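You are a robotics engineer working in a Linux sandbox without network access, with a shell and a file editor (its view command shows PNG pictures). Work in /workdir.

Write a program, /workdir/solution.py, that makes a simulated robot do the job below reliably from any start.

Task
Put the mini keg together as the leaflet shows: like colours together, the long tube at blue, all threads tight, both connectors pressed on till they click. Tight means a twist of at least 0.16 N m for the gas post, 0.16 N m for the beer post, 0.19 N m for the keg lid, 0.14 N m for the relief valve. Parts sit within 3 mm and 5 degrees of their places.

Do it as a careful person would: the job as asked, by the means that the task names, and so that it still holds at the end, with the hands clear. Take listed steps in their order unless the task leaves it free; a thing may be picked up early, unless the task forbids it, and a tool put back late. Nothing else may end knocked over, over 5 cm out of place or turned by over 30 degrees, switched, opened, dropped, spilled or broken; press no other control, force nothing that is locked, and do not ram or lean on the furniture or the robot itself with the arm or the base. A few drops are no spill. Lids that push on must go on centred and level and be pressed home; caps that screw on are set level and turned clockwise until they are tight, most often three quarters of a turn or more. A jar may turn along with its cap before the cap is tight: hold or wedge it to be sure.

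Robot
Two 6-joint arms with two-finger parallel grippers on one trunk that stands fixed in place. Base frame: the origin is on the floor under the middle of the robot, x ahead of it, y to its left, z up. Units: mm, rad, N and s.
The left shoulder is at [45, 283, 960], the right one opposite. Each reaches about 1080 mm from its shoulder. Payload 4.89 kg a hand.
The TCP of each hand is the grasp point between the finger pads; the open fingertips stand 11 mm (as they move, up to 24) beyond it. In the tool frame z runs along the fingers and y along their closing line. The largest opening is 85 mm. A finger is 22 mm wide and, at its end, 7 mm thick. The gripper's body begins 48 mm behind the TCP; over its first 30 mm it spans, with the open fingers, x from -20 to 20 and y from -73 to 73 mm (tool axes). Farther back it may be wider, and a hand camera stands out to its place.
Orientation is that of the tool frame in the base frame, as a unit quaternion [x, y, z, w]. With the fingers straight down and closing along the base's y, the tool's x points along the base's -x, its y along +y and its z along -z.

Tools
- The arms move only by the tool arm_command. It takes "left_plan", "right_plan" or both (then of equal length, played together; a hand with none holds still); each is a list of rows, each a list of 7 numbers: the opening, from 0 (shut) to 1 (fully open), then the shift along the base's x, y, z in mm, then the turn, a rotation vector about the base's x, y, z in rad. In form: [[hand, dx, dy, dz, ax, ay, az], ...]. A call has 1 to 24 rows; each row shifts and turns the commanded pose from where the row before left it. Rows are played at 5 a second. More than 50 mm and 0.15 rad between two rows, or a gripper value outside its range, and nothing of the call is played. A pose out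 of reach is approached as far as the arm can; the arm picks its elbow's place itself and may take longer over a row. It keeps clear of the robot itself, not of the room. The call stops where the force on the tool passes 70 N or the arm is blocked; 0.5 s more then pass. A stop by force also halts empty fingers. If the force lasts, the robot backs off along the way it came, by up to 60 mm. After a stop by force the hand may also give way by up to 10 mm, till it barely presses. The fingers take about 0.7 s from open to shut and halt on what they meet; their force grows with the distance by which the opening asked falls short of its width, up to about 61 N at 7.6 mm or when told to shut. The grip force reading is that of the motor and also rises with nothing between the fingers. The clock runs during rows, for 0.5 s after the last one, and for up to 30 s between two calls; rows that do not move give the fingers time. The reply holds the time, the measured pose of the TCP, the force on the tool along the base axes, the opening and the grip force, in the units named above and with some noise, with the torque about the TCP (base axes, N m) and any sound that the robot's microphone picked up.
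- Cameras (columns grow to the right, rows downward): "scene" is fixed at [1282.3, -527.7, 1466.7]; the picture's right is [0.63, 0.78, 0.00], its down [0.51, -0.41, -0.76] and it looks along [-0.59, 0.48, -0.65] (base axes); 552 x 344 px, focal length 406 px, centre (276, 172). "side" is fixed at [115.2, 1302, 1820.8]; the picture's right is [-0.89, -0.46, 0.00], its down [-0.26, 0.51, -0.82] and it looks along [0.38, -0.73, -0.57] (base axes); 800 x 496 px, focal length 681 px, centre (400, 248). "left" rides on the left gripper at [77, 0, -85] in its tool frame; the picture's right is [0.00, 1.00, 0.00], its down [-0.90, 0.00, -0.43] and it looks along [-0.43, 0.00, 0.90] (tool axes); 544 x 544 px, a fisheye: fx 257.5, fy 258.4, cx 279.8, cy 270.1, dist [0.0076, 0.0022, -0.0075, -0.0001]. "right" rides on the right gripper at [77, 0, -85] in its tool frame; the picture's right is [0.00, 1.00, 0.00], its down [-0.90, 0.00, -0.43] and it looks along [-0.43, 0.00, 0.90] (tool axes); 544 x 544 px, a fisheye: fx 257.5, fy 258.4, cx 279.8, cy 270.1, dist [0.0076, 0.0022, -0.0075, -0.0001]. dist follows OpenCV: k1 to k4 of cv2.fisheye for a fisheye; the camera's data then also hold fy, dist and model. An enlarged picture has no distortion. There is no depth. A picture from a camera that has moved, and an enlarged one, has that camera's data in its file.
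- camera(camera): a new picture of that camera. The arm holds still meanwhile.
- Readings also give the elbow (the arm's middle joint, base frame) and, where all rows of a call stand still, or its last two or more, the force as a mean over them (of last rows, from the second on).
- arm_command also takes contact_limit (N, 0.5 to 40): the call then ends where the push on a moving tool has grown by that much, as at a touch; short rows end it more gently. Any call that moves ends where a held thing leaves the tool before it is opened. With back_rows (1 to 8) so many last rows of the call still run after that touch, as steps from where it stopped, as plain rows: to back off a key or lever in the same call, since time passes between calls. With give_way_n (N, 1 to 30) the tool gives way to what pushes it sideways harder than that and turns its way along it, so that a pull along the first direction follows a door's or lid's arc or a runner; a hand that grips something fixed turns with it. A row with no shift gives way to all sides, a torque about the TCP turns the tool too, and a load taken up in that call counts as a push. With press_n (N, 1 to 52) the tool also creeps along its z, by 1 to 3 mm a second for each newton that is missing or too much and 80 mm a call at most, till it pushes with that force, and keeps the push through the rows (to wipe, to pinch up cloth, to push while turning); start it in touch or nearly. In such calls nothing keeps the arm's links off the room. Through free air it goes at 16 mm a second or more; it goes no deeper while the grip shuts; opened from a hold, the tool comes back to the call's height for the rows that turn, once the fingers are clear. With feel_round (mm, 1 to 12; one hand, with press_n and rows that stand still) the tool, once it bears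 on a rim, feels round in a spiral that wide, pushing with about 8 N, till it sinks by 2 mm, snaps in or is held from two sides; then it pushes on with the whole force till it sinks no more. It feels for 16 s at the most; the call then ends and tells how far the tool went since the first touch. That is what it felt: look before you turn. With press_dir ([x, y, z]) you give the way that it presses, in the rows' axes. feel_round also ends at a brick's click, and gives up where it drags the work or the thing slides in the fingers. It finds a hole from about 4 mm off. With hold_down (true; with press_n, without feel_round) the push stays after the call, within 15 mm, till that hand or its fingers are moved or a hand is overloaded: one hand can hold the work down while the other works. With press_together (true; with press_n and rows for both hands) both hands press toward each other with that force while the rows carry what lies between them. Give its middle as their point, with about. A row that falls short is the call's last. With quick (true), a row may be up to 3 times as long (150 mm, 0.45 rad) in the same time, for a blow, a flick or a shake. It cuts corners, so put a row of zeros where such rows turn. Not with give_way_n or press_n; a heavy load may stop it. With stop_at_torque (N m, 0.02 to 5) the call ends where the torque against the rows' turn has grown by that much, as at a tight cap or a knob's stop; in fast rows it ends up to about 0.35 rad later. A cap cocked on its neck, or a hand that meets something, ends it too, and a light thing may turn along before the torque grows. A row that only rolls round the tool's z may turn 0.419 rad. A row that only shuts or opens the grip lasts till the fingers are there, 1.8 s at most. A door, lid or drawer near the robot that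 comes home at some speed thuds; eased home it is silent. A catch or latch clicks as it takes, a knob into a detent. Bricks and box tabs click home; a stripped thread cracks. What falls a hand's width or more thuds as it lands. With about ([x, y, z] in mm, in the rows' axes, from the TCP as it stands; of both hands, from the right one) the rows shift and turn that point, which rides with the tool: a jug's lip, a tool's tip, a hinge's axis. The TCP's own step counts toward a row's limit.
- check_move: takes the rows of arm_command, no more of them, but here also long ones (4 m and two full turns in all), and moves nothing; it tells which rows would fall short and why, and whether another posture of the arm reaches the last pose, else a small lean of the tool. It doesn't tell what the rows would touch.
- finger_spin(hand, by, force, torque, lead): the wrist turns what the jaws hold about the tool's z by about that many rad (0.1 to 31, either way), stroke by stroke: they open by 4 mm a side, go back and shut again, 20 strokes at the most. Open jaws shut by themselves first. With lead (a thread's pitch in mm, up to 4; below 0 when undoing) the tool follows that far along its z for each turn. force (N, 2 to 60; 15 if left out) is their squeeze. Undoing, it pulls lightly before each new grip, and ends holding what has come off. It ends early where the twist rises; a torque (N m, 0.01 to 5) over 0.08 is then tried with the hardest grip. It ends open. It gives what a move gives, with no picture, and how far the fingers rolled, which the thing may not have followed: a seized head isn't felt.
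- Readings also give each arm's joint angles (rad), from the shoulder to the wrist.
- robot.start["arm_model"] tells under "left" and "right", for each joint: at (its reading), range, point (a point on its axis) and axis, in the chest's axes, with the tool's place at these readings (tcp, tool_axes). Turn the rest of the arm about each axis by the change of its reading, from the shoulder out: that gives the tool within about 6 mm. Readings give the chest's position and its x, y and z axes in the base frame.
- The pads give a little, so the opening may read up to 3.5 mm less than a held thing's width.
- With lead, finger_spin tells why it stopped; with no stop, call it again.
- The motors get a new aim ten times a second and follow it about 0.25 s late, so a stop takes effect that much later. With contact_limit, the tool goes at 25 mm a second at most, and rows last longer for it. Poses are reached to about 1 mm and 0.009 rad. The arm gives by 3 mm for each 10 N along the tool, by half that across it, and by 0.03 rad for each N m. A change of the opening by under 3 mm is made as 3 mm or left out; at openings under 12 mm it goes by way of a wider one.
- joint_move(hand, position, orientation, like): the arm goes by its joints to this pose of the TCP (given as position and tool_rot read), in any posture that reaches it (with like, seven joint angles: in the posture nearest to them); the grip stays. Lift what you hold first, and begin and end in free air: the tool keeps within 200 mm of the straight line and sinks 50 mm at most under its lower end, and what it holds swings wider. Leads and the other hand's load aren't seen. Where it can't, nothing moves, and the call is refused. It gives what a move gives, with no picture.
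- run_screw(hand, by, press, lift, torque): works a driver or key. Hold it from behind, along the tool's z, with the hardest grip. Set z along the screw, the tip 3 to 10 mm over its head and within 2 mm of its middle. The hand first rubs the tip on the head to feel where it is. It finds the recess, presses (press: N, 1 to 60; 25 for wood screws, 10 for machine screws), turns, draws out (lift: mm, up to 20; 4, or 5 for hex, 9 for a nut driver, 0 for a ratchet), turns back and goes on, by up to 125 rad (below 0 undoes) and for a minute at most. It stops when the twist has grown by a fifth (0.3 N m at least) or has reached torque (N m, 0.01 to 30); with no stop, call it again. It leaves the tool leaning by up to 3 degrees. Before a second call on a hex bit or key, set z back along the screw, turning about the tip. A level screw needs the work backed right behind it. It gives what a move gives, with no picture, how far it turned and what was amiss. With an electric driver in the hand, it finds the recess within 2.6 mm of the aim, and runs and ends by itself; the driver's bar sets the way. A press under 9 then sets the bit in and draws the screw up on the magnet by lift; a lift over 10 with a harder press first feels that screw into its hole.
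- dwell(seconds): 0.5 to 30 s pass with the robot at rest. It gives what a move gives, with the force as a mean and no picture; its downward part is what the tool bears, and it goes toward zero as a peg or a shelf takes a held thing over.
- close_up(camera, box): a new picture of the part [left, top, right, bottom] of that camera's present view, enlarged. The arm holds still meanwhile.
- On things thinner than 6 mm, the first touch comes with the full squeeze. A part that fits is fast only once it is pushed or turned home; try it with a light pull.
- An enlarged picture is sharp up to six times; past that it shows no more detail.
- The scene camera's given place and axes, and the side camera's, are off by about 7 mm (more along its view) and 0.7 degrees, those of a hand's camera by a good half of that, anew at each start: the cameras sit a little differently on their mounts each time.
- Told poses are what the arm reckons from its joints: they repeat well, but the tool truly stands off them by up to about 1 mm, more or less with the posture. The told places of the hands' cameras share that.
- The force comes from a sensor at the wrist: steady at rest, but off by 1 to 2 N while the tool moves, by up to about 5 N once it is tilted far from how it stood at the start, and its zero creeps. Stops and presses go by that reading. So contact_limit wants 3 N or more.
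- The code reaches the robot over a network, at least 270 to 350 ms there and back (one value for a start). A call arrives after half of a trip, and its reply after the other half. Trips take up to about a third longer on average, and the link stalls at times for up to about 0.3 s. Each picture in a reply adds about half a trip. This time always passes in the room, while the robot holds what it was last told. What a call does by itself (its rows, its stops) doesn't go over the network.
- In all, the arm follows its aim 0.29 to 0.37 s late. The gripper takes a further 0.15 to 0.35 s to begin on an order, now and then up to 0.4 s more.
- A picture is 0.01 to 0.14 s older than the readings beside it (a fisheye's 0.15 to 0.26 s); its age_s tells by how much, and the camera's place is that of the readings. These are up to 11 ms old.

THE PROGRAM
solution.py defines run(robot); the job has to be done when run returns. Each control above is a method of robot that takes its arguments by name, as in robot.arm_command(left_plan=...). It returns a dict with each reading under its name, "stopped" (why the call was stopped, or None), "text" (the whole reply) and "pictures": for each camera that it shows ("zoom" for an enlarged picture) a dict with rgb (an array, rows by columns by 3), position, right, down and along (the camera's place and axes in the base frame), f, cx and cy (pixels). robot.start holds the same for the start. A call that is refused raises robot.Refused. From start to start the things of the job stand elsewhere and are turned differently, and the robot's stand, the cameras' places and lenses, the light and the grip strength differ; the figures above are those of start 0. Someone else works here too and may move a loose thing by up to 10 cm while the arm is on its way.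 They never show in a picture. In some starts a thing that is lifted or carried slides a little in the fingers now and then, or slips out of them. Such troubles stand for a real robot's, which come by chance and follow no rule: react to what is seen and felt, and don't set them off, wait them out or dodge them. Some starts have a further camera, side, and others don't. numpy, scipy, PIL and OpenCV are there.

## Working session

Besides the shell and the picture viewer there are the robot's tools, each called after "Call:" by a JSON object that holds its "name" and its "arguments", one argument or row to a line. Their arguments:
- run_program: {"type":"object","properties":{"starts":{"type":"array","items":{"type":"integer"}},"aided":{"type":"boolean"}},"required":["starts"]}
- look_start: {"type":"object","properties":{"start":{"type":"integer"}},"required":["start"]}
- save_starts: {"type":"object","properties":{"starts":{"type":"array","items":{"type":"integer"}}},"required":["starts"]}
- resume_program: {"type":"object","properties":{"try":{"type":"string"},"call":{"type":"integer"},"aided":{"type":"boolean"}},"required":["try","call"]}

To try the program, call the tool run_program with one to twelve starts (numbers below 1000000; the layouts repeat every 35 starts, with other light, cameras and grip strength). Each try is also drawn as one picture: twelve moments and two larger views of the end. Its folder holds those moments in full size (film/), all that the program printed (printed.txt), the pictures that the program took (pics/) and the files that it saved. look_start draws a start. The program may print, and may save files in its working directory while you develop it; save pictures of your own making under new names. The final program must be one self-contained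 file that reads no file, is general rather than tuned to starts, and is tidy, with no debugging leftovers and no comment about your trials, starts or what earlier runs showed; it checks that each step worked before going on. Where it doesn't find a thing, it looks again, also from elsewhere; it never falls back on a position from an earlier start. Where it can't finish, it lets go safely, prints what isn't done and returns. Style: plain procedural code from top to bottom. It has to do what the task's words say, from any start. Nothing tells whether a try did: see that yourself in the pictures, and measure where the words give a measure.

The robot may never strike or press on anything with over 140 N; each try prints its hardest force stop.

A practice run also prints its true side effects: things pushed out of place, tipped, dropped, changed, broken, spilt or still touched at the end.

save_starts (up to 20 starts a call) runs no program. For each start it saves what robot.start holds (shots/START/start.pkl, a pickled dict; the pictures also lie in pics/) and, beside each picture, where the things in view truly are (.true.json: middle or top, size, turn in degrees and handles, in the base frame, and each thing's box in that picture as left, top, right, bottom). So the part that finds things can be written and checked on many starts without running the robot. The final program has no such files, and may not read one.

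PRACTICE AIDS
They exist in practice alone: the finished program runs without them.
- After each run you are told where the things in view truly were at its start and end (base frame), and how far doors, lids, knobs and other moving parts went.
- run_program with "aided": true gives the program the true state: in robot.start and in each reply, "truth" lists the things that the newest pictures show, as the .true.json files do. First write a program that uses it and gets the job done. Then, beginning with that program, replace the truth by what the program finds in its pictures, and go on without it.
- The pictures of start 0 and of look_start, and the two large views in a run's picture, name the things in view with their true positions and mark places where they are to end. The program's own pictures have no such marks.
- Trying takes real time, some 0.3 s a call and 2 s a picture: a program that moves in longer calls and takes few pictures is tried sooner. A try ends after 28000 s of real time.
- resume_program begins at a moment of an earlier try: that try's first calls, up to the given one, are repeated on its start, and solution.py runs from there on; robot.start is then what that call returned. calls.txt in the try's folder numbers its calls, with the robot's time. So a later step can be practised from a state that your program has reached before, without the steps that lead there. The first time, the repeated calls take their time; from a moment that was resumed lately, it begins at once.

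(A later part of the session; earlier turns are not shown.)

```bash
cd /workdir && cat src/1_base.py src/7_seat.py src/8_fasten.py
```

```text
"""Puts the mini keg together: dip tubes, poppets, posts, lid, relief valve, connectors.

Lengths are in mm, angles in rad. A pose is a 4 x 4 matrix. A part's frame has its
origin in the middle of its lower end and z along its axis, upward when it is fitted.
"""
import collections
import itertools

import cv2
import numpy as np
from scipy import ndimage
from scipy.spatial import cKDTree
from scipy.spatial.transform import Rotation

UP = np.array([0.0, 0.0, 1.0])
DEG = np.pi / 180


# ---------------------------------------------------------------- geometry

def unit(v):
    return v / np.maximum(np.linalg.norm(v, axis=-1, keepdims=True), 1e-9)


def length(v):
    return np.linalg.norm(v, axis=-1)


def dot(a, b):
    return np.sum(a * b, axis=-1)


def ramp(x, zero, one):
    return np.clip((x - zero) / (one - zero), 0, 1)


def frame(place=(0, 0, 0), turn=(0, 0, 0)):
    """Poses from places and rotation vectors, one or many."""
    place, turn = np.broadcast_arrays(np.asarray(place, float), np.asarray(turn, float))
    poses = np.zeros(place.shape[:-1] + (4, 4))
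    matrices = Rotation.from_rotvec(turn.reshape(-1, 3).copy()).as_matrix()
    poses[..., :3, :3] = matrices.reshape(place.shape[:-1] + (3, 3))
    poses[..., :3, 3] = place
    poses[..., 3, 3] = 1
    return poses


def about(axis, angle):
    """Poses that only turn, about the axis number 0, 1 or 2."""
    return frame(turn=np.multiply.outer(angle, np.eye(3)[axis]))


def shifted(pose, shift):
    return frame(shift) @ pose


def carry(pose, points):
    """Points given in a pose's frame, in the frame that the pose is given in."""
    return points @ np.swapaxes(pose[..., :3, :3], -1, -2) + pose[..., None, :3, 3]


def point(pose, local):
    return pose[..., :3, :3] @ np.asarray(local, float) + pose[..., :3, 3]


def turn_between(first, second):
    turn = second[..., :3, :3] @ np.swapaxes(first[..., :3, :3], -1, -2)
    return Rotation.from_matrix(turn).as_rotvec()


def lean(pose):
    return np.arccos(np.clip(pose[..., 2, 2], -1, 1))


def wrap(angle):
    return (angle + np.pi) % (2 * np.pi) - np.pi


def grid(*axes):
    return np.stack(np.meshgrid(*axes, indexing="ij"), axis=-1).reshape(-1, len(axes)).astype(float)


def circle(count):
    return np.arange(count) * 2 * np.pi / count


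inverse = np.linalg.inv


# ---------------------------------------------------------------- the things' shapes

RED, BLUE, GREEN, DARK, MINT, METAL, PLAIN = range(7)
PLATE, PLATE_RADIUS = 140.0, 75.7
GAS_PORT, BEER_PORT, NECK = np.array([(-46, -36, PLATE), (46, -36, PLATE), (0, 28, PLATE)])


def lathe(rows, pose=np.eye(4)):
    """A round body. Rows run from bottom to top: height, radius, paint up to the next row."""
    z, r, paint = np.array(rows, float).T
    run = unit(np.stack([np.diff(r), np.diff(z)], axis=1))
    return {"z": z, "r": r, "paint": paint.astype(int), "run": run, "pose": pose,
            "lengths": np.hypot(np.diff(r), np.diff(z))}


def tube_shape(top):
    return [lathe([(0, 0, DARK), (0, 2.7, METAL), (2, 3.85, METAL), (top - 6.8, 3.85, DARK), (top - 6.6, 4.05, DARK),
                   (top - 4, 4.05, METAL), (top - 3, 3.85, METAL), (top - 3, 6.85, METAL), (top, 6.85, METAL),
                   (top, 2.5, DARK), (top, 0, DARK)])]


def post_shape(paint):
    return [lathe([(0, 0, DARK), (0, 8.6, METAL), (0, 13.5, METAL), (1.1, 13.8, METAL), (11.7, 13.8, METAL),
                   (13.1, 13.6, paint), (19.4, 13.6, METAL), (24.1, 8.5, METAL), (34.1, 8.6, paint),
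                   (36.9, 8.6, METAL), (40, 8.4, METAL), (43, 7, METAL), (43, 2.7, DARK), (43, 0, DARK)])]


def connector_shape(paint, body):
    return [lathe([(0, 0, PLAIN), (0, 9.9, paint), (0, 15.5, paint), (14, 15.5, paint), (14, 12.5, body),
                   (40.5, 12.5, body), (42, 11, body), (42, 0, body)]),
            lathe([(12, 6, METAL), (20, 6, METAL), (20, 3.9, METAL), (34.5, 3.7, METAL), (34.5, 0, METAL)],
                  frame((0, 0, 31), (-np.pi / 2, 0, 0)))]


def poppet_shape():
    return [lathe([(0, 0, METAL), (0, 0.6, METAL), (2.6, 2.1, METAL), (5.5, 2.1, METAL), (5.5, 4.7, METAL),
                   (21.1, 4.7, DARK), (23, 4.8, METAL), (26.1, 2, METAL), (29.1, 2, METAL), (29.1, 0, METAL)])]


def lid_shape():
    return [lathe([(0, 0, PLAIN), (0, 25, METAL), (0, 28.9, PLAIN), (17.3, 28.7, PLAIN), (19, 27.8, PLAIN),
                   (20, 26.2, PLAIN), (20, 4.8, METAL), (29, 4.8, METAL), (30, 4, METAL), (30, 0, METAL)])]


def valve_shape():
    return [lathe([(0, 0, DARK), (0, 5.2, PLAIN), (0, 8, PLAIN), (12.3, 8, GREEN), (12.3, 12.5, GREEN),
                   (24, 12.6, GREEN), (25.2, 11.9, GREEN), (26, 10.6, GREEN), (26, 0, GREEN)])]


def keg_shape():
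    stubs = [lathe([(0, 16.4, paint), (0, 8.8, PLAIN), (14, 8.8, METAL), (14, 4, DARK), (14, 0, DARK)], frame(port))
             for paint, port in ((RED, GAS_PORT), (BLUE, BEER_PORT))]
    return [lathe([(0, 87, PLAIN), (PLATE - 12.4, 84.3, PLAIN), (PLATE, PLATE_RADIUS, METAL), (PLATE, 0, METAL)]),
            lathe([(0, 25, METAL), (14, 25, METAL), (14, 21.7, PLAIN), (14, 0, PLAIN)], frame(NECK))] + stubs


# A part's shape and port, and heights of its lower end over the keg's plate: where it first meets its seat,
# under which it may be let go, to which the hand must be able to take it, where it then rests, and where it ends.
Part = collections.namedtuple("Part", "shape port mouth safe deep loose home")
PARTS = {
    "short tube": Part(tube_shape(43), GAS_PORT, 14, 2.5, 1, -26, -26),
    "long tube": Part(tube_shape(141), BEER_PORT, 14, -89.5, -91, -124, -124),
    "gas poppet": Part(poppet_shape(), GAS_PORT, 17, 13.5, 10.7, 11.5, 11.5),
    "beer poppet": Part(poppet_shape(), BEER_PORT, 17, 13.5, 10.7, 11.5, 11.5),
    "gas post": Part(post_shape(RED), GAS_PORT, 41.5, 10, 8.5, 6.5, 2),
    "beer post": Part(post_shape(BLUE), BEER_PORT, 41.5, 10, 8.5, 6.5, 2),
    "lid": Part(lid_shape(), NECK, 14, 10.5, 9, 6.7, 1),
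    "valve": Part(valve_shape(), NECK, 31, 28.5, 27, 25.7, 21),
    "gas connector": Part(connector_shape(RED, METAL), GAS_PORT, 45, 41, 39.5, 36.5, 24),
    "beer connector": Part(connector_shape(BLUE, DARK), BEER_PORT, 45, 41, 39.5, 36.5, 24),
}


def inside(shape, points):
    """Which points, given in the shape's frame, lie in it."""
    found = np.zeros(points.shape[:-1], bool)
    for body in shape:
        local = (points - body["pose"][:3, 3]) @ body["pose"][:3, :3]
        heights = body["z"] + 1e-6 * np.arange(len(body["z"]))
        radius = np.interp(local[..., 2], heights, body["r"], left=0, right=0)
        found |= np.hypot(local[..., 0], local[..., 1]) < radius - 0.05
    return found


def hidden(shape, points, eye):
    steps = np.geomspace(0.6, 70, 20)[:, None, None]
    return inside(shape, points + steps * unit(eye - points)).any(axis=0)


def revolve(angle, radial, axial):
    return np.stack(np.broadcast_arrays(radial * np.cos(angle), radial * np.sin(angle), axial), axis=-1)


def along_profile(body, spacing, most=1000):
    """Even steps along a body's profile: segment number, height, radius."""
    counts = np.minimum(np.round(body["lengths"] / spacing + 0.3), most).astype(int)
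    segment = np.repeat(np.arange(len(counts)), counts)
    share = np.concatenate([(np.arange(n) + 0.5) / max(n, 1) for n in counts])
    return (segment, body["z"][segment] + share * np.diff(body["z"])[segment],
            body["r"][segment] + share * np.diff(body["r"])[segment])


def round_rings(radii, spacing):
    """Even steps round circles: circle number, angle."""
    counts = np.ceil(2 * np.pi * radii / spacing).astype(int)
    return np.repeat(np.arange(len(counts)), counts), np.concatenate([circle(n) for n in counts if n])


def skin(shape, spacing):
    """Points spread over a shape's surface, with their normals and paints."""
    pieces = []
    for body in shape:
        segment, z, r = along_profile(body, spacing)
        ring, angle = round_rings(r, spacing)
        run = body["run"][segment[ring]]
        pieces.append((carry(body["pose"], revolve(angle, r[ring], z[ring])),
                       revolve(angle, run[:, 1], -run[:, 0]) @ body["pose"][:3, :3].T,
                       body["paint"][segment[ring]]))
    points, normals, paints = (np.concatenate(column) for column in zip(*pieces))
    bare = ~inside(shape, points + 0.5 * normals)
    return points[bare], normals[bare], paints[bare]


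def paint_marks(shape):
    """Some points of each paint on a shape, with normals and paints."""
    points, normals, paints = skin(shape, 1.5)
    paints = np.minimum(paints, METAL)
    shuffled = np.random.default_rng(0).permutation(len(paints))
    chosen = np.concatenate([shuffled[paints[shuffled] == paint][:120 if paint == METAL else 50] for paint in set(paints)])
    return points[chosen], normals[chosen], paints[chosen]


def outline(shape, eye, spacing):
    """The edges that a shape shows to an eye: points, tangents, a way across, the paints on both sides."""
    pieces = []
    for body in shape:
        local_eye = point(inverse(body["pose"]), eye)
        ring, angle = round_rings(body["r"], spacing)
        points = revolve(angle, body["r"][ring], body["z"][ring])
        facing, across, paints = [], [], []
        for segment in (ring - 1, ring):
            real = (segment >= 0) & (segment < len(body["run"]))
            run = body["run"][segment * real]
            facing.append(real & (dot(revolve(angle, run[:, 1], -run[:, 0]), unit(local_eye - points)) > 0.02))
            across.append(revolve(angle, run[:, 0], run[:, 1]) * facing[-1][:, None])
            paints.append(np.where(facing[-1], body["paint"][segment * real], PLAIN))
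        shows = (facing[0] | facing[1]) & ((paints[0] != paints[1]) | (dot(across[0], across[1]) < 0.75))
        rims = [x[shows] for x in (points, revolve(angle + np.pi / 2, 1, 0), across[0] + across[1],
                                   np.stack(paints, axis=1))]

        segment, z, r = along_profile(body, spacing, 20)
        outward, upward = body["run"][segment, 1], -body["run"][segment, 0]
        graze = (outward * r + upward * (z - local_eye[2])) / (outward * length(local_eye[:2]) + 1e-9)
        keep = np.tile(np.flatnonzero((abs(graze) < 1) & (outward > 0.05)), 2)
        sign = np.repeat([-1, 1], len(keep) // 2)
        angle = np.arctan2(local_eye[1], local_eye[0]) + sign * np.arccos(graze[keep])
        flanks = [revolve(angle, r[keep], z[keep]), revolve(angle, -upward[keep], outward[keep]),
                  revolve(angle, outward[keep], upward[keep]),
                  np.stack([body["paint"][segment[keep]], np.full(len(keep), PLAIN)], axis=1)]
        axes = body["pose"][:3, :3].T
        for points, tangents, across, paints in (rims, flanks):
            pieces.append((carry(body["pose"], points), tangents @ axes, across @ axes, paints))
    columns = [np.concatenate(column) for column in zip(*pieces)]
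    seen = ~hidden(shape, columns[0], eye)
    return [column[seen] for column in columns]


def straight_edges(ends, eye, count, paints):
    """Straight edges, given by their ends, in the form that outline gives."""
    points = np.linspace(ends[:, 0], ends[:, 1], count, axis=1).reshape(-1, 3)
    tangents = np.repeat(unit(ends[:, 1] - ends[:, 0]), count, axis=0)
    return points, tangents, unit(np.cross(tangents, eye - points)), np.tile(paints, (len(points), 1))


# ---------------------------------------------------------------- setting the parts on their seats

def sight_keg(hand, spot, shape):
    """Measures where the keg stands, by the hand that is over a spot of it; tells whether it is seen."""
    keg = cell["things"]["keg"]
    views = [snapshot(hand, point(keg["pose"], spot), 40), snapshot(hand, heart("keg", keg["pose"]), 80)]
    spread = np.array([3, 3, 0.15, 1e-4, 1e-4, 0.03])
    pose, match = fit(views, shape_edges(shape, 1.2), keg["pose"], spot, spread, (4, 2, 1, 0.6))
    print("  keg", round(match, 2), point(pose, spot) - point(keg["pose"], spot))  # DEBUG
    [keep("seat", view, shape, pose) for view in views]  # DEBUG
    if match > 0.15:
        keg["pose"] = pose
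    return match > 0.15


def held_height(hand, name):
    return (tool_pose(hand) @ cell["things"][name]["grip"])[2, 3] - seat_pose(name, 0)[2, 3]


def tool_over_seat(name, tool, height):
    """The tool pose, near a given one, that holds a part upright at a height over its port."""
    grip = cell["things"][name]["grip"]
    pose = tool @ grip
    upright = frame(turn=unit(np.cross(pose[:3, 2], UP)) * lean(pose)) @ pose
    upright[:3, 3] = seat_pose(name, height)[:3, 3]
    return upright @ inverse(grip)


def lower_in(hand, name):
    """Lowers a part as far as seat and fingers allow, trying round about if it catches; tells whether it is in."""
    thing, part = cell["things"][name], PARTS[name]
    heights = np.arange(part.deep, part.loose - 3.1, -0.5)
    tools = shifted(tool_pose(hand), np.outer(heights - held_height(hand, name), UP))
    free = ball_clearance(hand, tools, hand_balls(thing["width"]), obstacles(hand), False) > 2.2
    lowest = heights[max(np.argmin(np.append(free, False)) - 1, 0)]
    entered = max(lowest, part.mouth - 8) if thing["kind"] == "tube" else lowest
    height = part.mouth + 3
    for offset in np.concatenate([np.zeros((1, 3)), revolve(circle(6), 1.4, 0)]):
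        steer(hand, thing["grip"][:3, 3], seat_pose(name, height)[:3, 3] + offset)
        stopped = nudge(hand, (entered - held_height(hand, name)) * UP, speed=1.2, contact_limit=4)
        if not stopped and entered > lowest:
            axis = (tool_pose(hand) @ thing["grip"])[:3, 2]
            nudge(hand, (lowest - held_height(hand, name)) * axis, speed=3, contact_limit=8)
        if thing["kind"] not in ("tube", "poppet") and held_height(hand, name) > part.safe:
            play(hand, np.zeros((2, 6)), press_n=5, press_dir=[0, 0, -1], feel_round=2.5)
        height = held_height(hand, name)
        print("  lowered", name, bool(stopped), round(lowest, 1), (tool_pose(hand) @ thing["grip"])[:3, 3] - seat_pose(name, 0)[:3, 3], round(lean(tool_pose(hand) @ thing["grip"]) / DEG, 1))  # DEBUG
        if not holds(hand, thing["width"]):
            return False
        if height < part.safe or (thing["kind"] == "tube" and height < entered):
            return height < part.safe
        nudge(hand, 3 * UP)
        height += 3
    return False


def line_up(hand, name):
    """Carries a held part over its seat and sets it upright there; tells whether that worked.

    The grip is measured on both sides of the seat, so that no edge behind the part is taken for one of its own.
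    """
    thing, hover = cell["things"][name], PARTS[name].mouth + 25
    for _ in range(3):
        price, tool = setting(hand, name, held_grip(name), obstacles(hand))
        print("  setting", round(price, 1), grip_tilt(thing["grip"]) / DEG)  # DEBUG
        if price == np.inf:
            return False
        planned, views = tool_over_seat(name, tool, hover), []
        aside = np.copysign(22, dot(tool[:3, 1], tool_pose(hand)[:3, 3] - tool[:3, 3])) * tool[:3, 1]
        for shift in (aside, -aside):
            if travel(hand, shifted(planned, shift), rest=2) and holds(hand, thing["width"]):
                views.append(grip_view(hand, name))
        if not views or not holds(hand, thing["width"]) or not measure_grip(name, views):
            return False
        upright = tool_over_seat(name, tool, hover)
        if length(turn_between(planned, upright)) < 3 * DEG and abs(upright[2, 3] - planned[2, 3]) < 2:
            return not move(hand, upright, speed=10)
    return False


def set_on_seat(hand, name):
    """Lines a held part up with its seat and lowers it in; tells whether it went in."""
    part = PARTS[name]
    if not line_up(hand, name):
        return False
    nudge(hand, -18 * UP, speed=5, rest=2, contact_limit=5)
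    seen = sight_keg(hand, part.port + min(part.mouth, 28) * UP, cell["things"]["keg"]["shape"])
    if seen and lower_in(hand, name):
        return True
    nudge(hand, (part.mouth + 25 - held_height(hand, name)) * UP, speed=5)
    if not seen:
        find_keg_again()
    return False


def find_keg_again():
    keg = cell["things"]["keg"]
    if not find_again("keg", keg["pose"]):
        raise GivingUp("the keg cannot be found")


def keg_with(name, pose):
    """The keg's shape with a part on it."""
    keg = cell["things"]["keg"]
    return keg["shape"] + [dict(body, pose=inverse(keg["pose"]) @ pose @ body["pose"]) for body in PARTS[name].shape]


def see_on_seat(name, trials):
    """Measures a part on the keg from two sides; gives its pose, or None. All poses are in the keg's frame."""
    thing, keg = cell["things"][name], cell["things"]["keg"]
    for _ in range(3):
        thing["pose"] = keg["pose"] @ trials[-1]
        target = seat_pose(name, max(PARTS[name].loose + thing["shape"][0]["z"].max() - 25, 12))[:3, 3]
        views = look_with_any_hand(target, 200, 55, slant=40 * DEG)
        views += look_with_any_hand(target, 200, 55, views, slant=30 * DEG)
        bare = [dict(view, free=view["free"].copy()) for view in views]
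        for view in bare:
            cloud = carry(trials[0], thing["cloud"])
            blot(view["free"], view, carry(keg["pose"], cloud[cloud[:, 2] > PLATE]), 2, 0)
        spread = np.array([3, 3, 1, 1e-4, 1e-4, 0.03])
        keg_pose, keg_match = fit(bare, shape_edges(keg["shape"], 1.2), keg["pose"], PARTS[name].port, spread, (6, 3, 1.2, 0.6))
        if keg_match > 0.2:
            break
        print("  KEG LOST", round(keg_match, 2))  # DEBUG
        find_keg_again()

    def edges(_, eye):
        columns = outline(thing["shape"], eye, 0.8)
        seen = ~hidden(keg["shape"], carry(trials[0], columns[0]), point(trials[0], eye))
        return [column[seen] for column in columns]

    spread = np.array([1, 1, 4, 0.08, 0.08, 0.2])
    fits = [fit(views, edges, keg_pose @ trial, heart(name, np.eye(4)), spread, (3, 1.5, 0.7)) for trial in trials]
    pose, match = max(fits, key=lambda found: found[1])
    on_keg = inverse(keg_pose) @ pose
    print("  on seat", name, round(keg_match, 2), keg_pose[:3, 3] - keg["pose"][:3, 3], round(match, 2), on_keg[:3, 3] - PARTS[name].port, round(lean(pose) / DEG, 1), (turn_between(np.eye(4), on_keg)[2] / DEG).round(1))  # DEBUG
    [keep("on " + name, view, thing["shape"], pose) for view in views]  # DEBUG
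    tell(cell["robot"], name)  # DEBUG
    keg["pose"] = shifted(keg_pose, (keg["pose"][2, 3] - keg_pose[2, 3]) * UP)
    thing["pose"] = keg["pose"] @ on_keg
    return on_keg if match > 0.16 else None


# ---------------------------------------------------------------- fastening

# A threaded part's width, the height of the fingertips on it, its lead, and the twist in N m that counts as tight.
THREADS = {"post": (27.4, 3.5, 1.5, 0.16), "lid": (57.8, 5, 2.0, 0.19), "valve": (25.2, 12, 1.25, 0.14)}


def reach_from_above(name, opening, tips, yaws, turn=0.0):
    """Brings a hand straight down round a part on its seat, till the fingertips are so far over the part's lower end.

    Of the yaws, it takes the one that leaves the wrist most room for a turn. Gives the hand, or None.
    """
    thing, part = cell["things"][name], PARTS[name]
    height = thing["pose"][2, 3] - seat_pose(name, 0)[2, 3]
    top = thing["shape"][0]["z"].max()
    tools = seat_pose(name, height + top + 10 + fingertip(opening)) @ about(2, yaws) @ DOWNWARD
    middle = frame(tools[0, :3, 3]) @ DOWNWARD
    hand = min(HANDS, key=lambda side: strain(side, middle) + 1e-4 * length(middle[:3, 3] - tool_pose(side)[:3, 3]))
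    rolls = abs(posture(hand, np.stack([tools, tools @ about(2, -turn)]))[0][..., 3])
    cell["opening"][hand] = opening
    if not travel(hand, tools[np.argmin(np.maximum(rolls[0] + 0.2, rolls[1]))], rest=2):
        return None
    if not sight_keg(hand, part.port + (height + top / 2) * UP, keg_with(name, thing["pose"])):
        return None
    steer(hand, fingertip(opening) * UP, seat_pose(name, height + top + 6)[:3, 3])
    sinking = fingertip(max(opening - 14, 0)) - fingertip(opening)
    if nudge(hand, (tips + sinking - top - 6) * UP, speed=4, contact_limit=6):
        back_off(hand)
        return None
    return hand


def push_home(name):
    """Pushes a tube that sticks in its port down with the shut fingers."""
    hand = reach_from_above(name, 0, cell["things"][name]["shape"][0]["z"].max() + 3, circle(12))
    if hand:
        nudge(hand, -40 * UP, speed=2, contact_limit=5)
        play(hand, np.zeros((10, 6)), press_n=25)
        back_off(hand)


def twist(hand):
    """The torque, in N m, with which something resists a clockwise turn of the tool."""
    return cell["reading"][hand + "_wrist_torque"][2]


def screw_down(name, loose):
    """Tightens a part, after running it down its thread if it is loose; tells whether the twist was reached.

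    While it tightens, the hand also presses the keg onto the table, so that it cannot turn along.
    """
    width, tips, lead, tight = THREADS[cell["things"][name]["kind"]]
    hand = reach_from_above(name, width + 14, tips, circle(12))
    if hand is None:
        return False
    if loose:
        cell["reading"] = cell["robot"].finger_spin(hand=hand, by=25, lead=lead)
        cell["aim"][hand] = tool_pose(hand)
        tell(cell["robot"], name)  # DEBUG
    tool = tool_pose(hand)
    move(hand, tool @ about(2, -1 - posture(hand, tool)[0][3]), rest=2)
    idle, degrees, rising = twist(hand), 1, False
    set_jaws(hand, width - 12)
    play(hand, np.zeros((8, 6)), press_n=12, hold_down=True)
    for count in range(50):
        steps = [np.append(np.zeros(3), -DEG * UP)] * degrees + [np.zeros(6)] * 2
        stopped = play(hand, steps, **({"stop_at_torque": 1.5 * tight} if degrees > 1 else {}))
        reached = twist(hand) - idle
        enough = reached > 1.7 * tight
        if (enough and degrees == 0) or posture(hand, tool_pose(hand))[0][3] > 2.7:
            break
        if stopped:
            play(hand, np.zeros((8, 6)), press_n=12, hold_down=True)
        rising = rising or stopped or reached > tight
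        degrees = 0 if enough else 1 if rising or count < 2 else 8
    print("  twist", name, round(reached, 2), count)  # DEBUG
    cell["aim"][hand] = tool_pose(hand)
    back_off(hand)
    return reached > 1.4 * tight


def press_on(name, yaw):
    """Turns a connector's barb to where the leaflet shows it and presses it on; tells whether it clicked."""
    hand = reach_from_above(name, 39, 15.5, yaw + np.array([-0.5, 0.5]) * np.pi, -yaw)
    if hand is None:
        return False
    set_jaws(hand, 13)
    tool = tool_pose(hand)
    turned = frame(tool[:3, 3], -yaw * UP) @ frame(-tool[:3, 3]) @ tool
    move(hand, turned, rest=1)
    cell["things"][name]["pose"] = tool_pose(hand) @ inverse(tool) @ cell["things"][name]["pose"]
    clicked = False
    for force in (15, 30, 42, 52):
        if clicked or length(turn_between(tool_pose(hand), turned)) > 2.5 * DEG:
            break
        play(hand, np.zeros((12, 6)), press_n=force)
        clicked = heard("snap") or heard("click")
        print("  pressed", force, clicked)  # DEBUG
    back_off(hand)
    return clicked
```

```bash
cd /workdir && cat src/5_plan.py src/6_handle.py
```

```text
# ---------------------------------------------------------------- planning grips

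# Where the jaws may bear on a part: from and to which distance under its top, and its width there.
GRIP_ZONES = {"tube": [(7.5, 40, 7.7)], "poppet": [(6.5, 24, 9.4)], "post": [(24, 42, 27.4), (2.5, 18.5, 17)],
              "lid": [(13, 29, 57.8)], "valve": [(2, 13, 25.2), (14.5, 25.5, 16)],
              "connector": [(28.5, 41.5, 31), (2, 27, 25)]}
GRIP_TILTS = np.array([0, 15, 30, 45, 55, 62, 70, 80, 90, 105, 120, 135, 150, -15, -30, -45, -60, -75, -90, -105, -120, -135]) * DEG
PAD_HALF, PAD_LENGTH = 10.9, 37.0


def grips(name, slack):
    """Ways to hold a part: its pose in the tool frame, the jaws' gap shut and open, the tool's tilt and a price."""
    thing = cell["things"][name]
    top = thing["shape"][0]["z"].max()
    body = skin(thing["shape"][:1], 1.5)[0]
    found = []
    for (upper, lower, width), tilt, reach in itertools.product(GRIP_ZONES[thing["kind"]], GRIP_TILTS, (2.9, 3.8, 5.5, 8, 10.9)):
        tip = fingertip(width)
        turn = about(1, np.pi - tilt)
        deeper = turn[:3, 0] * (-1 if tilt >= 0 else 1)
        heights = np.arange(top - lower - 12, top - upper + 12)
        poses = frame(tip * UP + deeper * (PAD_HALF * abs(np.cos(tilt)) - reach) - np.outer(heights, turn[:3, 2])) @ turn
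        x, _, z = np.moveaxis(carry(poses, np.outer(np.arange(top - lower, top - upper, 0.5), UP)), -1, 0)
        firmness = np.clip(np.min([PAD_HALF - abs(x), tip - z, z - tip + PAD_LENGTH], axis=0), 0, 4).sum(axis=1) / 2
        x, _, z = np.moveaxis(carry(poses, body[abs(body[:, 1]) > width / 2 + 0.6]), -1, 0)
        firmness[np.any((abs(x) < PAD_HALF + 1.8) & (z < tip + 1.8), axis=1)] = 0
        good = np.flatnonzero(firmness >= max(6, min(0.7 * firmness.max(), 32)))
        for index in np.unique(good[[0, len(good) // 2, -1]]) if len(good) else ():
            found.append({"pose": poses[index], "width": width, "opening": max(width, 9) + slack, "tilt": tilt,
                          "price": 25 / min(firmness[index], 45)})
    return found


def hand_gaps(hand, poses, grip, tree):
    """The gaps that a hand leaves, open or shut, to things and to the ground; none where it can't reach."""
    gaps = np.full((2, len(poses)), -1.0)
    balls = np.concatenate([hand_balls(grip["width"]), hand_balls(grip["opening"])[:-5]])
    centres = carry(poses, balls[:, :3])
    gaps[1] = np.min(centres[..., 2] - balls[:, 3] - support(centres, balls[:, 3] + 1), axis=1)
    usable = (gaps[1] > 0) & (strain(hand, poses) < 1)
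    if usable.any():
        gaps[0, usable] = ball_clearance(hand, poses[usable], balls, tree, False)
    return gaps


def cheapest(hand, poses, grip, tree, rise):
    """Of tool poses, the one that is safest to open or shut the jaws at and rise from: its price and itself."""
    gap, _ = hand_gaps(hand, poses, grip, tree)
    effort = np.maximum(strain(hand, poses), strain(hand, shifted(poses, rise * UP)))
    prices = 4 / np.clip(gap, 0.1, 12) + effort ** 2 + 0.05 * abs(posture(hand, poses)[0][:, 1:]).sum(axis=1)
    prices[(gap < 0.7) | (effort >= 1)] = np.inf
    return prices.min(), poses[prices.argmin()]


def levelled(pose):
    """A pose turned about its own axis till its y is level."""
    return pose @ about(2, np.arctan2(pose[2, 1], pose[2, 0]))


def picks(hand, name, pose, choices):
    """The grips with which a hand can take a part that lies at a pose: price, tool pose and grip, best first."""
    barbs = [carry(pose, skin([body], 2)[0]) for body in cell["things"][name]["shape"][1:]]
    tree = cKDTree(np.concatenate([obstacles(hand, [name]).data] + barbs), balanced_tree=False)
    rolls = levelled(pose) @ about(2, circle(24))
    found = []
    for grip in choices:
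        price, tool = cheapest(hand, rolls @ inverse(grip["pose"]), grip, tree, 50)
        if price < np.inf:
            price += 2.5 * cell["things"][name]["failed"].count((hand, grip["tilt"]))
            found.append((price + grip["price"] + 0.3 * abs(tool[2, 1]) + 0.3 * (np.pi - lean(tool)), tool, grip))
    return sorted(found, key=lambda option: option[0])


def seat_pose(name, height):
    return cell["things"]["keg"]["pose"] @ frame(PARTS[name].port + height * UP)


def setting(hand, name, grip, tree):
    """The best way to set a part on its seat with a grip: the price, and the tool's pose when it may let go."""
    part = PARTS[name]
    poses = seat_pose(name, part.deep) @ about(2, circle(36)) @ inverse(grip["pose"])
    price, tool = cheapest(hand, poses, grip, tree, part.mouth - part.deep + 25)
    tip_hidden = cell["things"][name]["kind"] in ("tube", "poppet") and abs(grip["tilt"] - 33 * DEG) < 17 * DEG
    price += tip_hidden * (4 if name.endswith("tube") else 0.7)
    return price + 0.5 * abs(grip["tilt"]) + 2 * (grip["tilt"] < -5 * DEG), tool


def direct_plans(hand, name, pose):
    """The picks after which a part can go straight to its seat: price, tool pose and grip, best first."""
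    tree = obstacles(hand, [name])
    choices = [grip for grip in cell["things"][name]["grips"] if -20 * DEG < grip["tilt"] < 85 * DEG]
    found = [(price + setting(hand, name, grip, tree)[0], tool, grip) for price, tool, grip in picks(hand, name, pose, choices)]
    return sorted((option for option in found if option[0] < np.inf), key=lambda option: option[0])


def free_spots(hand, name):
    """Roomy places on the boards within easy reach of a hand, best first."""
    spots = np.concatenate([carry(board, grid(np.arange(-90, 61, 15), np.arange(-40, 41, 20), [0])) for board in cell["boards"]])
    others = np.concatenate(known_clouds([name])[1:])
    room = cKDTree(others[:, :2]).query(spots[:, :2])[0]
    keg_room = length((spots - cell["things"]["keg"]["pose"][:3, 3])[:, :2])
    prices = 0.4 * np.maximum(length(spots - shoulder(hand)) - 760, 0) - np.minimum(room, 90) - 0.2 * np.minimum(keg_room, 280)
    for _ in range(4):
        best = np.argmin(np.where(room > 30, prices, np.inf))
        yield spots[best]
        prices[length(spots - spots[best]) < 40] = np.inf


def lay_downs(hand, name, grip, spot, ease=0.0):
    """Ways to put a held part down on a spot, upright or else lying: price and tool pose, best first.

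    With ease, the tool leans by so much less than it should, and the part topples the rest of the way.
    """
    thing = cell["things"][name]
    tree = obstacles(hand, [name])
    stands = thing["kind"] not in ("tube", "poppet") and abs(grip["tilt"]) < 72 * DEG
    tool_lean = grip["tilt"] if stands else grip["tilt"] - np.copysign(np.pi / 2, grip["tilt"])
    tools = about(2, circle(24)) @ DOWNWARD @ about(1, tool_lean - np.clip(tool_lean, -ease, ease))
    clouds = carry(tools @ grip["pose"], thing["cloud"])
    tools = frame(spot - np.column_stack([clouds[..., :2].mean(axis=1), clouds[..., 2].min(axis=1) - 0.5])) @ tools
    if ease:
        tools = shifted(tools, max(1.5 - hand_gaps(hand, tools, grip, tree)[1].min(), 0) * UP)
    outward = unit((spot - shoulder(hand)) * (1, 1, 0))
    found = [(cheapest(hand, tool[None], grip, tree, 50)[0] + (not stands) * 2
              + dot((tool @ grip["pose"])[:3, 2], outward), tool) for tool in tools]
    return sorted((option for option in found if option[0] < np.inf), key=lambda option: option[0])


def staging(hand, name, grip):
    """A tool pose at which to put a part down so that it can be taken afresh for its seat, or None."""
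    for spot in free_spots(hand, name):
        for _, tool in lay_downs(hand, name, grip, spot)[:6:2]:
            if any(direct_plans(other, name, shifted(tool @ grip["pose"], -0.5 * UP)) for other in (hand, OTHER[hand])):
                return tool
    return None


def plan_pick(name, slack):
    """How to take a part: hand, tool pose, grip, and whether it can then go straight to its seat; or None."""
    thing = cell["things"][name]
    thing["grips"] = grips(name, slack)
    near = nearest_hand(thing["pose"][:3, 3])
    direct = [(price + 2.5 * (hand != near), hand, tool, grip) for hand in (near, OTHER[near])
              for price, tool, grip in direct_plans(hand, name, thing["pose"])[:1]]
    best = min(direct, key=lambda option: option[0], default=(np.inf,))
    if best[0] > 9:
        for hand in (near, OTHER[near]):
            tried = set()
            for price, tool, grip in picks(hand, name, thing["pose"], thing["grips"]):
                if grip["tilt"] not in tried and price + 5 < best[0]:
                    tried.add(grip["tilt"])
                    if staging(hand, name, dict(grip, pose=inverse(tool) @ thing["pose"])) is not None:
                        return hand, tool, grip, False
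    return (*best[1:], True) if direct else None


# ---------------------------------------------------------------- taking and putting down

def standoff(hand, tool, opening):
    """A pose near a grip from which the open hand can go straight in, and to which it can back out."""
    back = -tool[:3, 2]
    ways = unit(np.array([back, UP, back + UP, back * (1, 1, 0.2)]))
    paths = frame(ways[:, None] * np.arange(3, 46, 3)[:, None]) @ tool
    gaps = ball_clearance(hand, paths, hand_balls(opening), obstacles(hand), False)
    return paths[np.argmax(np.minimum(gaps.min(axis=1), 2.5) + 0.03 * gaps[:, -1] - 5 * (strain(hand, paths[:, -1]) > 1)), -1]


def still_there(hand, name):
    """A last look before the jaws go round a part; one that is mostly hidden counts as there."""
    thing = cell["things"][name]
    target = heart(name, thing["pose"])
    view = snapshot(hand, target, 42)
    others = np.concatenate(known_clouds([name])[1:])
    blot(view["free"], view, others[length(others - view["pose"][:3, 3]) < length(target - view["pose"][:3, 3])], 1.5, 0)
    shown = sample(view["free"], project(view, carry(thing["pose"], thing["cloud"]))[None]).mean()
    spread = np.array([1, 1, 1, 0.01, 0.01, 0.01])
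    pose, match = fit([view], shape_edges(thing["shape"], 1), thing["pose"], heart(name, np.eye(4)), spread, (3, 1.5, 0.7))
    print("  still there", name, round(match, 2), round(shown, 2), heart(name, pose) - target)  # DEBUG
    match < 0.2 and keep("there " + name, view, thing["shape"], pose)  # DEBUG
    return match > 0.15 or shown < 0.2


def holds(hand, width):
    return width - 4 < jaw_gap(hand) < width + 2.5


def take(hand, name, tool, grip):
    """Grips a part and lifts it; tells whether the hand then holds it."""
    thing = cell["things"][name]
    opening = grip["opening"]
    start = standoff(hand, tool, opening)
    set_jaws(hand, opening)
    if not travel(hand, start, rest=2) or not still_there(hand, name):
        return False
    near = shifted(tool, 0.1 * (start[:3, 3] - tool[:3, 3]))
    if move(hand, near, speed=5, contact_limit=8):
        move(hand, start, speed=15)
        return False
    tips = fingertip(grip["width"]) * UP
    steer(hand, tips, point(tool, tips))
    set_jaws(hand, grip["width"] - 9)
    print("  gripped", name, jaw_gap(hand), cell["reading"][hand + "_wrist_force"], tool_pose(hand)[:3, 3] - tool[:3, 3])  # DEBUG
    if not holds(hand, grip["width"]):
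        if jaw_gap(hand) < max(grip["width"] - 7, 2):
            thing["not at"].append(heart(name, thing["pose"]))
        set_jaws(hand, max(opening, jaw_gap(hand) + 6))
        move(hand, start, speed=15)
        return False
    thing.update(grip=squared(inverse(tool_pose(hand)) @ thing["pose"]), width=grip["width"], opening=opening, pose=None)
    cell.update(held=name, holder=hand)
    nudge(hand, 50 * UP, speed=10, rest=2)
    return holds(hand, grip["width"]) and measure_grip(name, [grip_view(hand, name)])


def squared(grip):
    """A part's pose in the tool frame once the jaws have centred it and lined it up."""
    axis = grip[:3, 2]
    pose = frame(turn=np.cross(axis, unit(axis * (1, 0, 1)))) @ grip
    pose[:3, 3] = grip[:3, 3] * (1, 0, 1)
    return pose


def grip_tilt(grip):
    return np.arctan2(grip[0, 2], -grip[2, 2])


def grip_view(hand, name):
    """A picture of a held part, with the camera's pose in the tool frame."""
    view = snapshot(hand, heart(name, tool_pose(hand) @ cell["things"][name]["grip"]), 40)
    return dict(view, pose=inverse(view["tool"]) @ view["pose"], free=view["beside fingers"])


def fit_in_jaws(views, thing, grip, pinch, freedom):
    """Fits a held part, which can only slide and swing between the pads; gives the match and its pose.

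    One camera hardly tells distance, so the part is moved little along the line of sight.
    """
    way = pinch - views[0]["pose"][:3, 3]
    sight = frame(pinch) @ about(1, np.arctan2(way[0], way[2]))
    local = inverse(sight) @ grip

    def edges(_, eye):
        points, tangents, across, paints = outline(thing["shape"], point(inverse(local), eye), 0.7)
        return carry(local, points), tangents @ local[:3, :3].T, across @ local[:3, :3].T, paints

    skew = 0.4 / max(length(grip[:3, 3] - pinch), 25)
    spread = np.array([freedom, 0.4, 0.3 * freedom, skew, 0.05 * freedom, skew])
    moved, match = fit(views, edges, sight, np.zeros(3), spread, (2.5, 1.2, 0.6))
    return match, moved @ local


def find_tip(views, shape, grip):
    """Swings a held tube about its flange till its far end lies where the pictures show it, if they do."""
    top = shape[0]["z"].max()
    flange = point(grip, top * UP)
    misses = grid(np.arange(-(top // 5), top // 5, 0.5), (-0.8, -0.4, 0, 0.4, 0.8))
    poses = frame(flange, misses @ [(0, 1, 0), np.cross(grip[:3, 2], (0, 1, 0))] / top) @ frame(-flange) @ grip
    scores = -0.04 * np.minimum(abs(misses) / (3, 1), 1).sum(axis=1)
    for view in views:
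        columns = outline(shape, point(inverse(grip), view["pose"][:3, 3]), 0.6)
        end = [column[columns[0][:, 2] < 2.1] for column in columns]
        for index, pose in enumerate(poses):
            _, _, miss, strength = find_edges(view, lambda *_: end, pose, 1, 0)
            scores[index] += np.sum(strength * np.exp(-0.5 * (miss / 0.35) ** 2)) / (len(miss) + 3) / len(views)
    print("  tip", misses[scores.argmax()], scores.max().round(2), scores[abs(misses[:, 0] - misses[scores.argmax(), 0]) > 2.5].max().round(2))  # DEBUG
    return poses[scores.argmax()] if scores.max() > 0.2 else grip


def measure_grip(name, views):
    """Sees how a part sits in the jaws, also after a slide or a swing; tells whether it is there."""
    thing = cell["things"][name]
    known = squared(thing["grip"])
    pinch = point(known, point(inverse(known), (0, 0, fingertip(thing["width"]) - 5)) * UP)
    match, grip = fit_in_jaws(views, thing, known, pinch, 0.7)
    first = match  # DEBUG
    slips = grid((-4, 0, 4), [0], (-4, 0, 4), [0], np.arange(-3, 4) * 0.035 if name == "long tube" else [0], [0])
    others = [fit_in_jaws(views[-1:], thing, trial, pinch, 1.5)
              for trial in frame(pinch + slips[:, :3], slips[:, 3:]) @ frame(-pinch) @ known]
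    slipped = max(others, key=lambda found: found[0] - 0.004 * length(found[1][:3, 3] - grip[:3, 3]))
    slipped = fit_in_jaws(views, thing, slipped[1], pinch, 0.7)
    if slipped[0] > (1.2 if name == "long tube" else 1.35) * match:
        match, grip = slipped
        print("  SLIPPED")  # DEBUG
    if thing["kind"] == "tube":
        grip = find_tip(views, thing["shape"], grip)
    print("  in hand", name, round(first, 2), round(slipped[0], 2), grip[:3, 3] - known[:3, 3], turn_between(known, grip) / DEG, (turn_between(known, slipped[1])[1] / DEG).round(1))  # DEBUG
    [keep("grip " + name, dict(view, known=known), thing["shape"], grip) for view in views]  # DEBUG
    if match > 0.12:
        thing["grip"] = grip
    held_truth(name)  # DEBUG
    return match > 0.12


def held_grip(name):
    thing = cell["things"][name]
    return {"pose": thing["grip"], "width": thing["width"], "opening": thing["opening"], "tilt": grip_tilt(thing["grip"])}


def let_go(hand):
    """Opens the jaws and backs away from what they held."""
    thing = cell["things"][cell["held"]]
    thing["pose"] = tool_pose(hand) @ thing["grip"]
    cell["held"] = None
    if thing["kind"] == "poppet":
        set_jaws(hand, thing["width"] + 3.2)
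    set_jaws(hand, thing["opening"])
    move(hand, standoff(hand, tool_pose(hand), jaw_gap(hand)), speed=10)


def put_down(hand, name):
    """Leaves a held part on a board, if it can in such a way that the next grip will suit its seat."""
    grip = held_grip(name)
    anyhow = (tool for ease in np.arange(0, 91, 15) * DEG for spot in free_spots(hand, name)
              for _, tool in lay_downs(hand, name, grip, spot, ease)[:2])
    for tool in itertools.chain([staging(hand, name, grip)], anyhow):
        if tool is not None and travel(hand, shifted(tool, 30 * UP)):
            if not nudge(hand, -26 * UP, speed=4, contact_limit=5):
                nudge(hand, -8 * UP, speed=0.7, contact_limit=3)
            let_go(hand)
        if not cell["held"] or not holds(hand, grip["width"]):
            return
    raise GivingUp(f"there is no place to put the {name} down")


def move_keg(shift):
    """Lifts the keg a little, by its neck or by the lid once that is on, and sets it down elsewhere.

    The jaws close along the line through the keg's middle, so that it cannot swing between them.
    """
    keg = cell["things"]["keg"]
    width, tips = (57.8, 7) if inside(keg["shape"], NECK + 18 * UP) else (50, 2.7)
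    grip = {"width": width, "opening": width + 10}
    yaws, tilts = (grid((-15, 0, 15, 165, 180, 195), (-15, 0, 15)) * DEG).T
    tools = (keg["pose"] @ frame(NECK + np.outer(tips + PAD_HALF * abs(tilts), UP)) @ about(2, yaws)
             @ DOWNWARD @ about(1, tilts) @ frame(-fingertip(width) * UP))
    beside_neck = carry(keg["pose"], keg["cloud"][length((keg["cloud"] - NECK)[:, :2]) > width / 2 + 1])
    tree = cKDTree(np.concatenate(known_clouds(["keg"]) + [beside_neck]))
    options = [(cheapest(hand, tool[None], grip, tree, 55)[0] + abs(np.sin(yaw)) + abs(tilt), tool, hand)
               for hand in HANDS for tool, yaw, tilt in zip(tools, yaws, tilts)
               if strain(hand, shifted(tool, shift + 55 * UP)) < 1]
    price, tool, hand = min(options, key=lambda option: option[0], default=(np.inf, None, None))
    print("  move keg", shift, price, hand)  # DEBUG
    if price == np.inf:
        return
    set_jaws(hand, grip["opening"])
    if not travel(hand, shifted(tool, 55 * UP), rest=2):
        return
    tool = inverse(keg["pose"]) @ tool
    if sight_keg(hand, NECK, keg["shape"]) and not nudge(hand, -51 * UP, speed=5, contact_limit=6):
        steer(hand, np.zeros(3), (keg["pose"] @ tool)[:3, 3])
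        set_jaws(hand, width - 9)
        if holds(hand, width):
            start = tool_pose(hand)[:3, 3]
            nudge(hand, 9 * UP, speed=3, rest=2)
            nudge(hand, shift, speed=5, contact_limit=10)
            nudge(hand, (start - tool_pose(hand)[:3, 3] - 1.5) * UP, speed=2, contact_limit=12)
            keg["pose"] = shifted(keg["pose"], (tool_pose(hand)[:3, 3] - start) * (1, 1, 0))
    back_off(hand)
    find_keg_again()
    tell(cell["robot"], "keg")  # DEBUG


def back_off(hand):
    set_jaws(hand, jaw_gap(hand) + 10)
    nudge(hand, 55 * UP, speed=10)


def keg_strain(shifts):
    """For shifts of the keg, how hard its farthest port would be to reach from straight above."""
    over_ports = carry(cell["things"]["keg"]["pose"], np.array([GAS_PORT + 112 * UP, BEER_PORT + 112 * UP, NECK + 90 * UP]))
    tools = frame(over_ports + shifts[:, None]) @ DOWNWARD
    return np.min([strain(hand, tools) for hand in HANDS], axis=0).max(axis=1)


def draw_keg_near():
    """Moves the keg, no farther than needed, to where all its ports can be reached from above."""
    for _ in range(3):
        if keg_strain(np.zeros((1, 3))) < 0.9:
            return
        centre = cell["things"]["keg"]["pose"][:3, 3]
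        shifts = grid(*[np.arange(-200, 201, 5)] * 2, [0])
        others = np.concatenate(known_clouds(["keg"]) + [carry(board, board_edges(None, UP)[0]) for board in cell["boards"]])
        room = cKDTree(others[:, :2]).query(centre[:2] + np.multiply.outer((0.4, 0.7, 1), shifts[:, :2]))[0].min(axis=0) - 87
        prices = length(shifts) + 2 * np.maximum(60 - room, 0) + 1000 * (np.maximum(keg_strain(shifts) - 0.7, 0) + (room < 8))
        move_keg(shifts[prices.argmin()])
```

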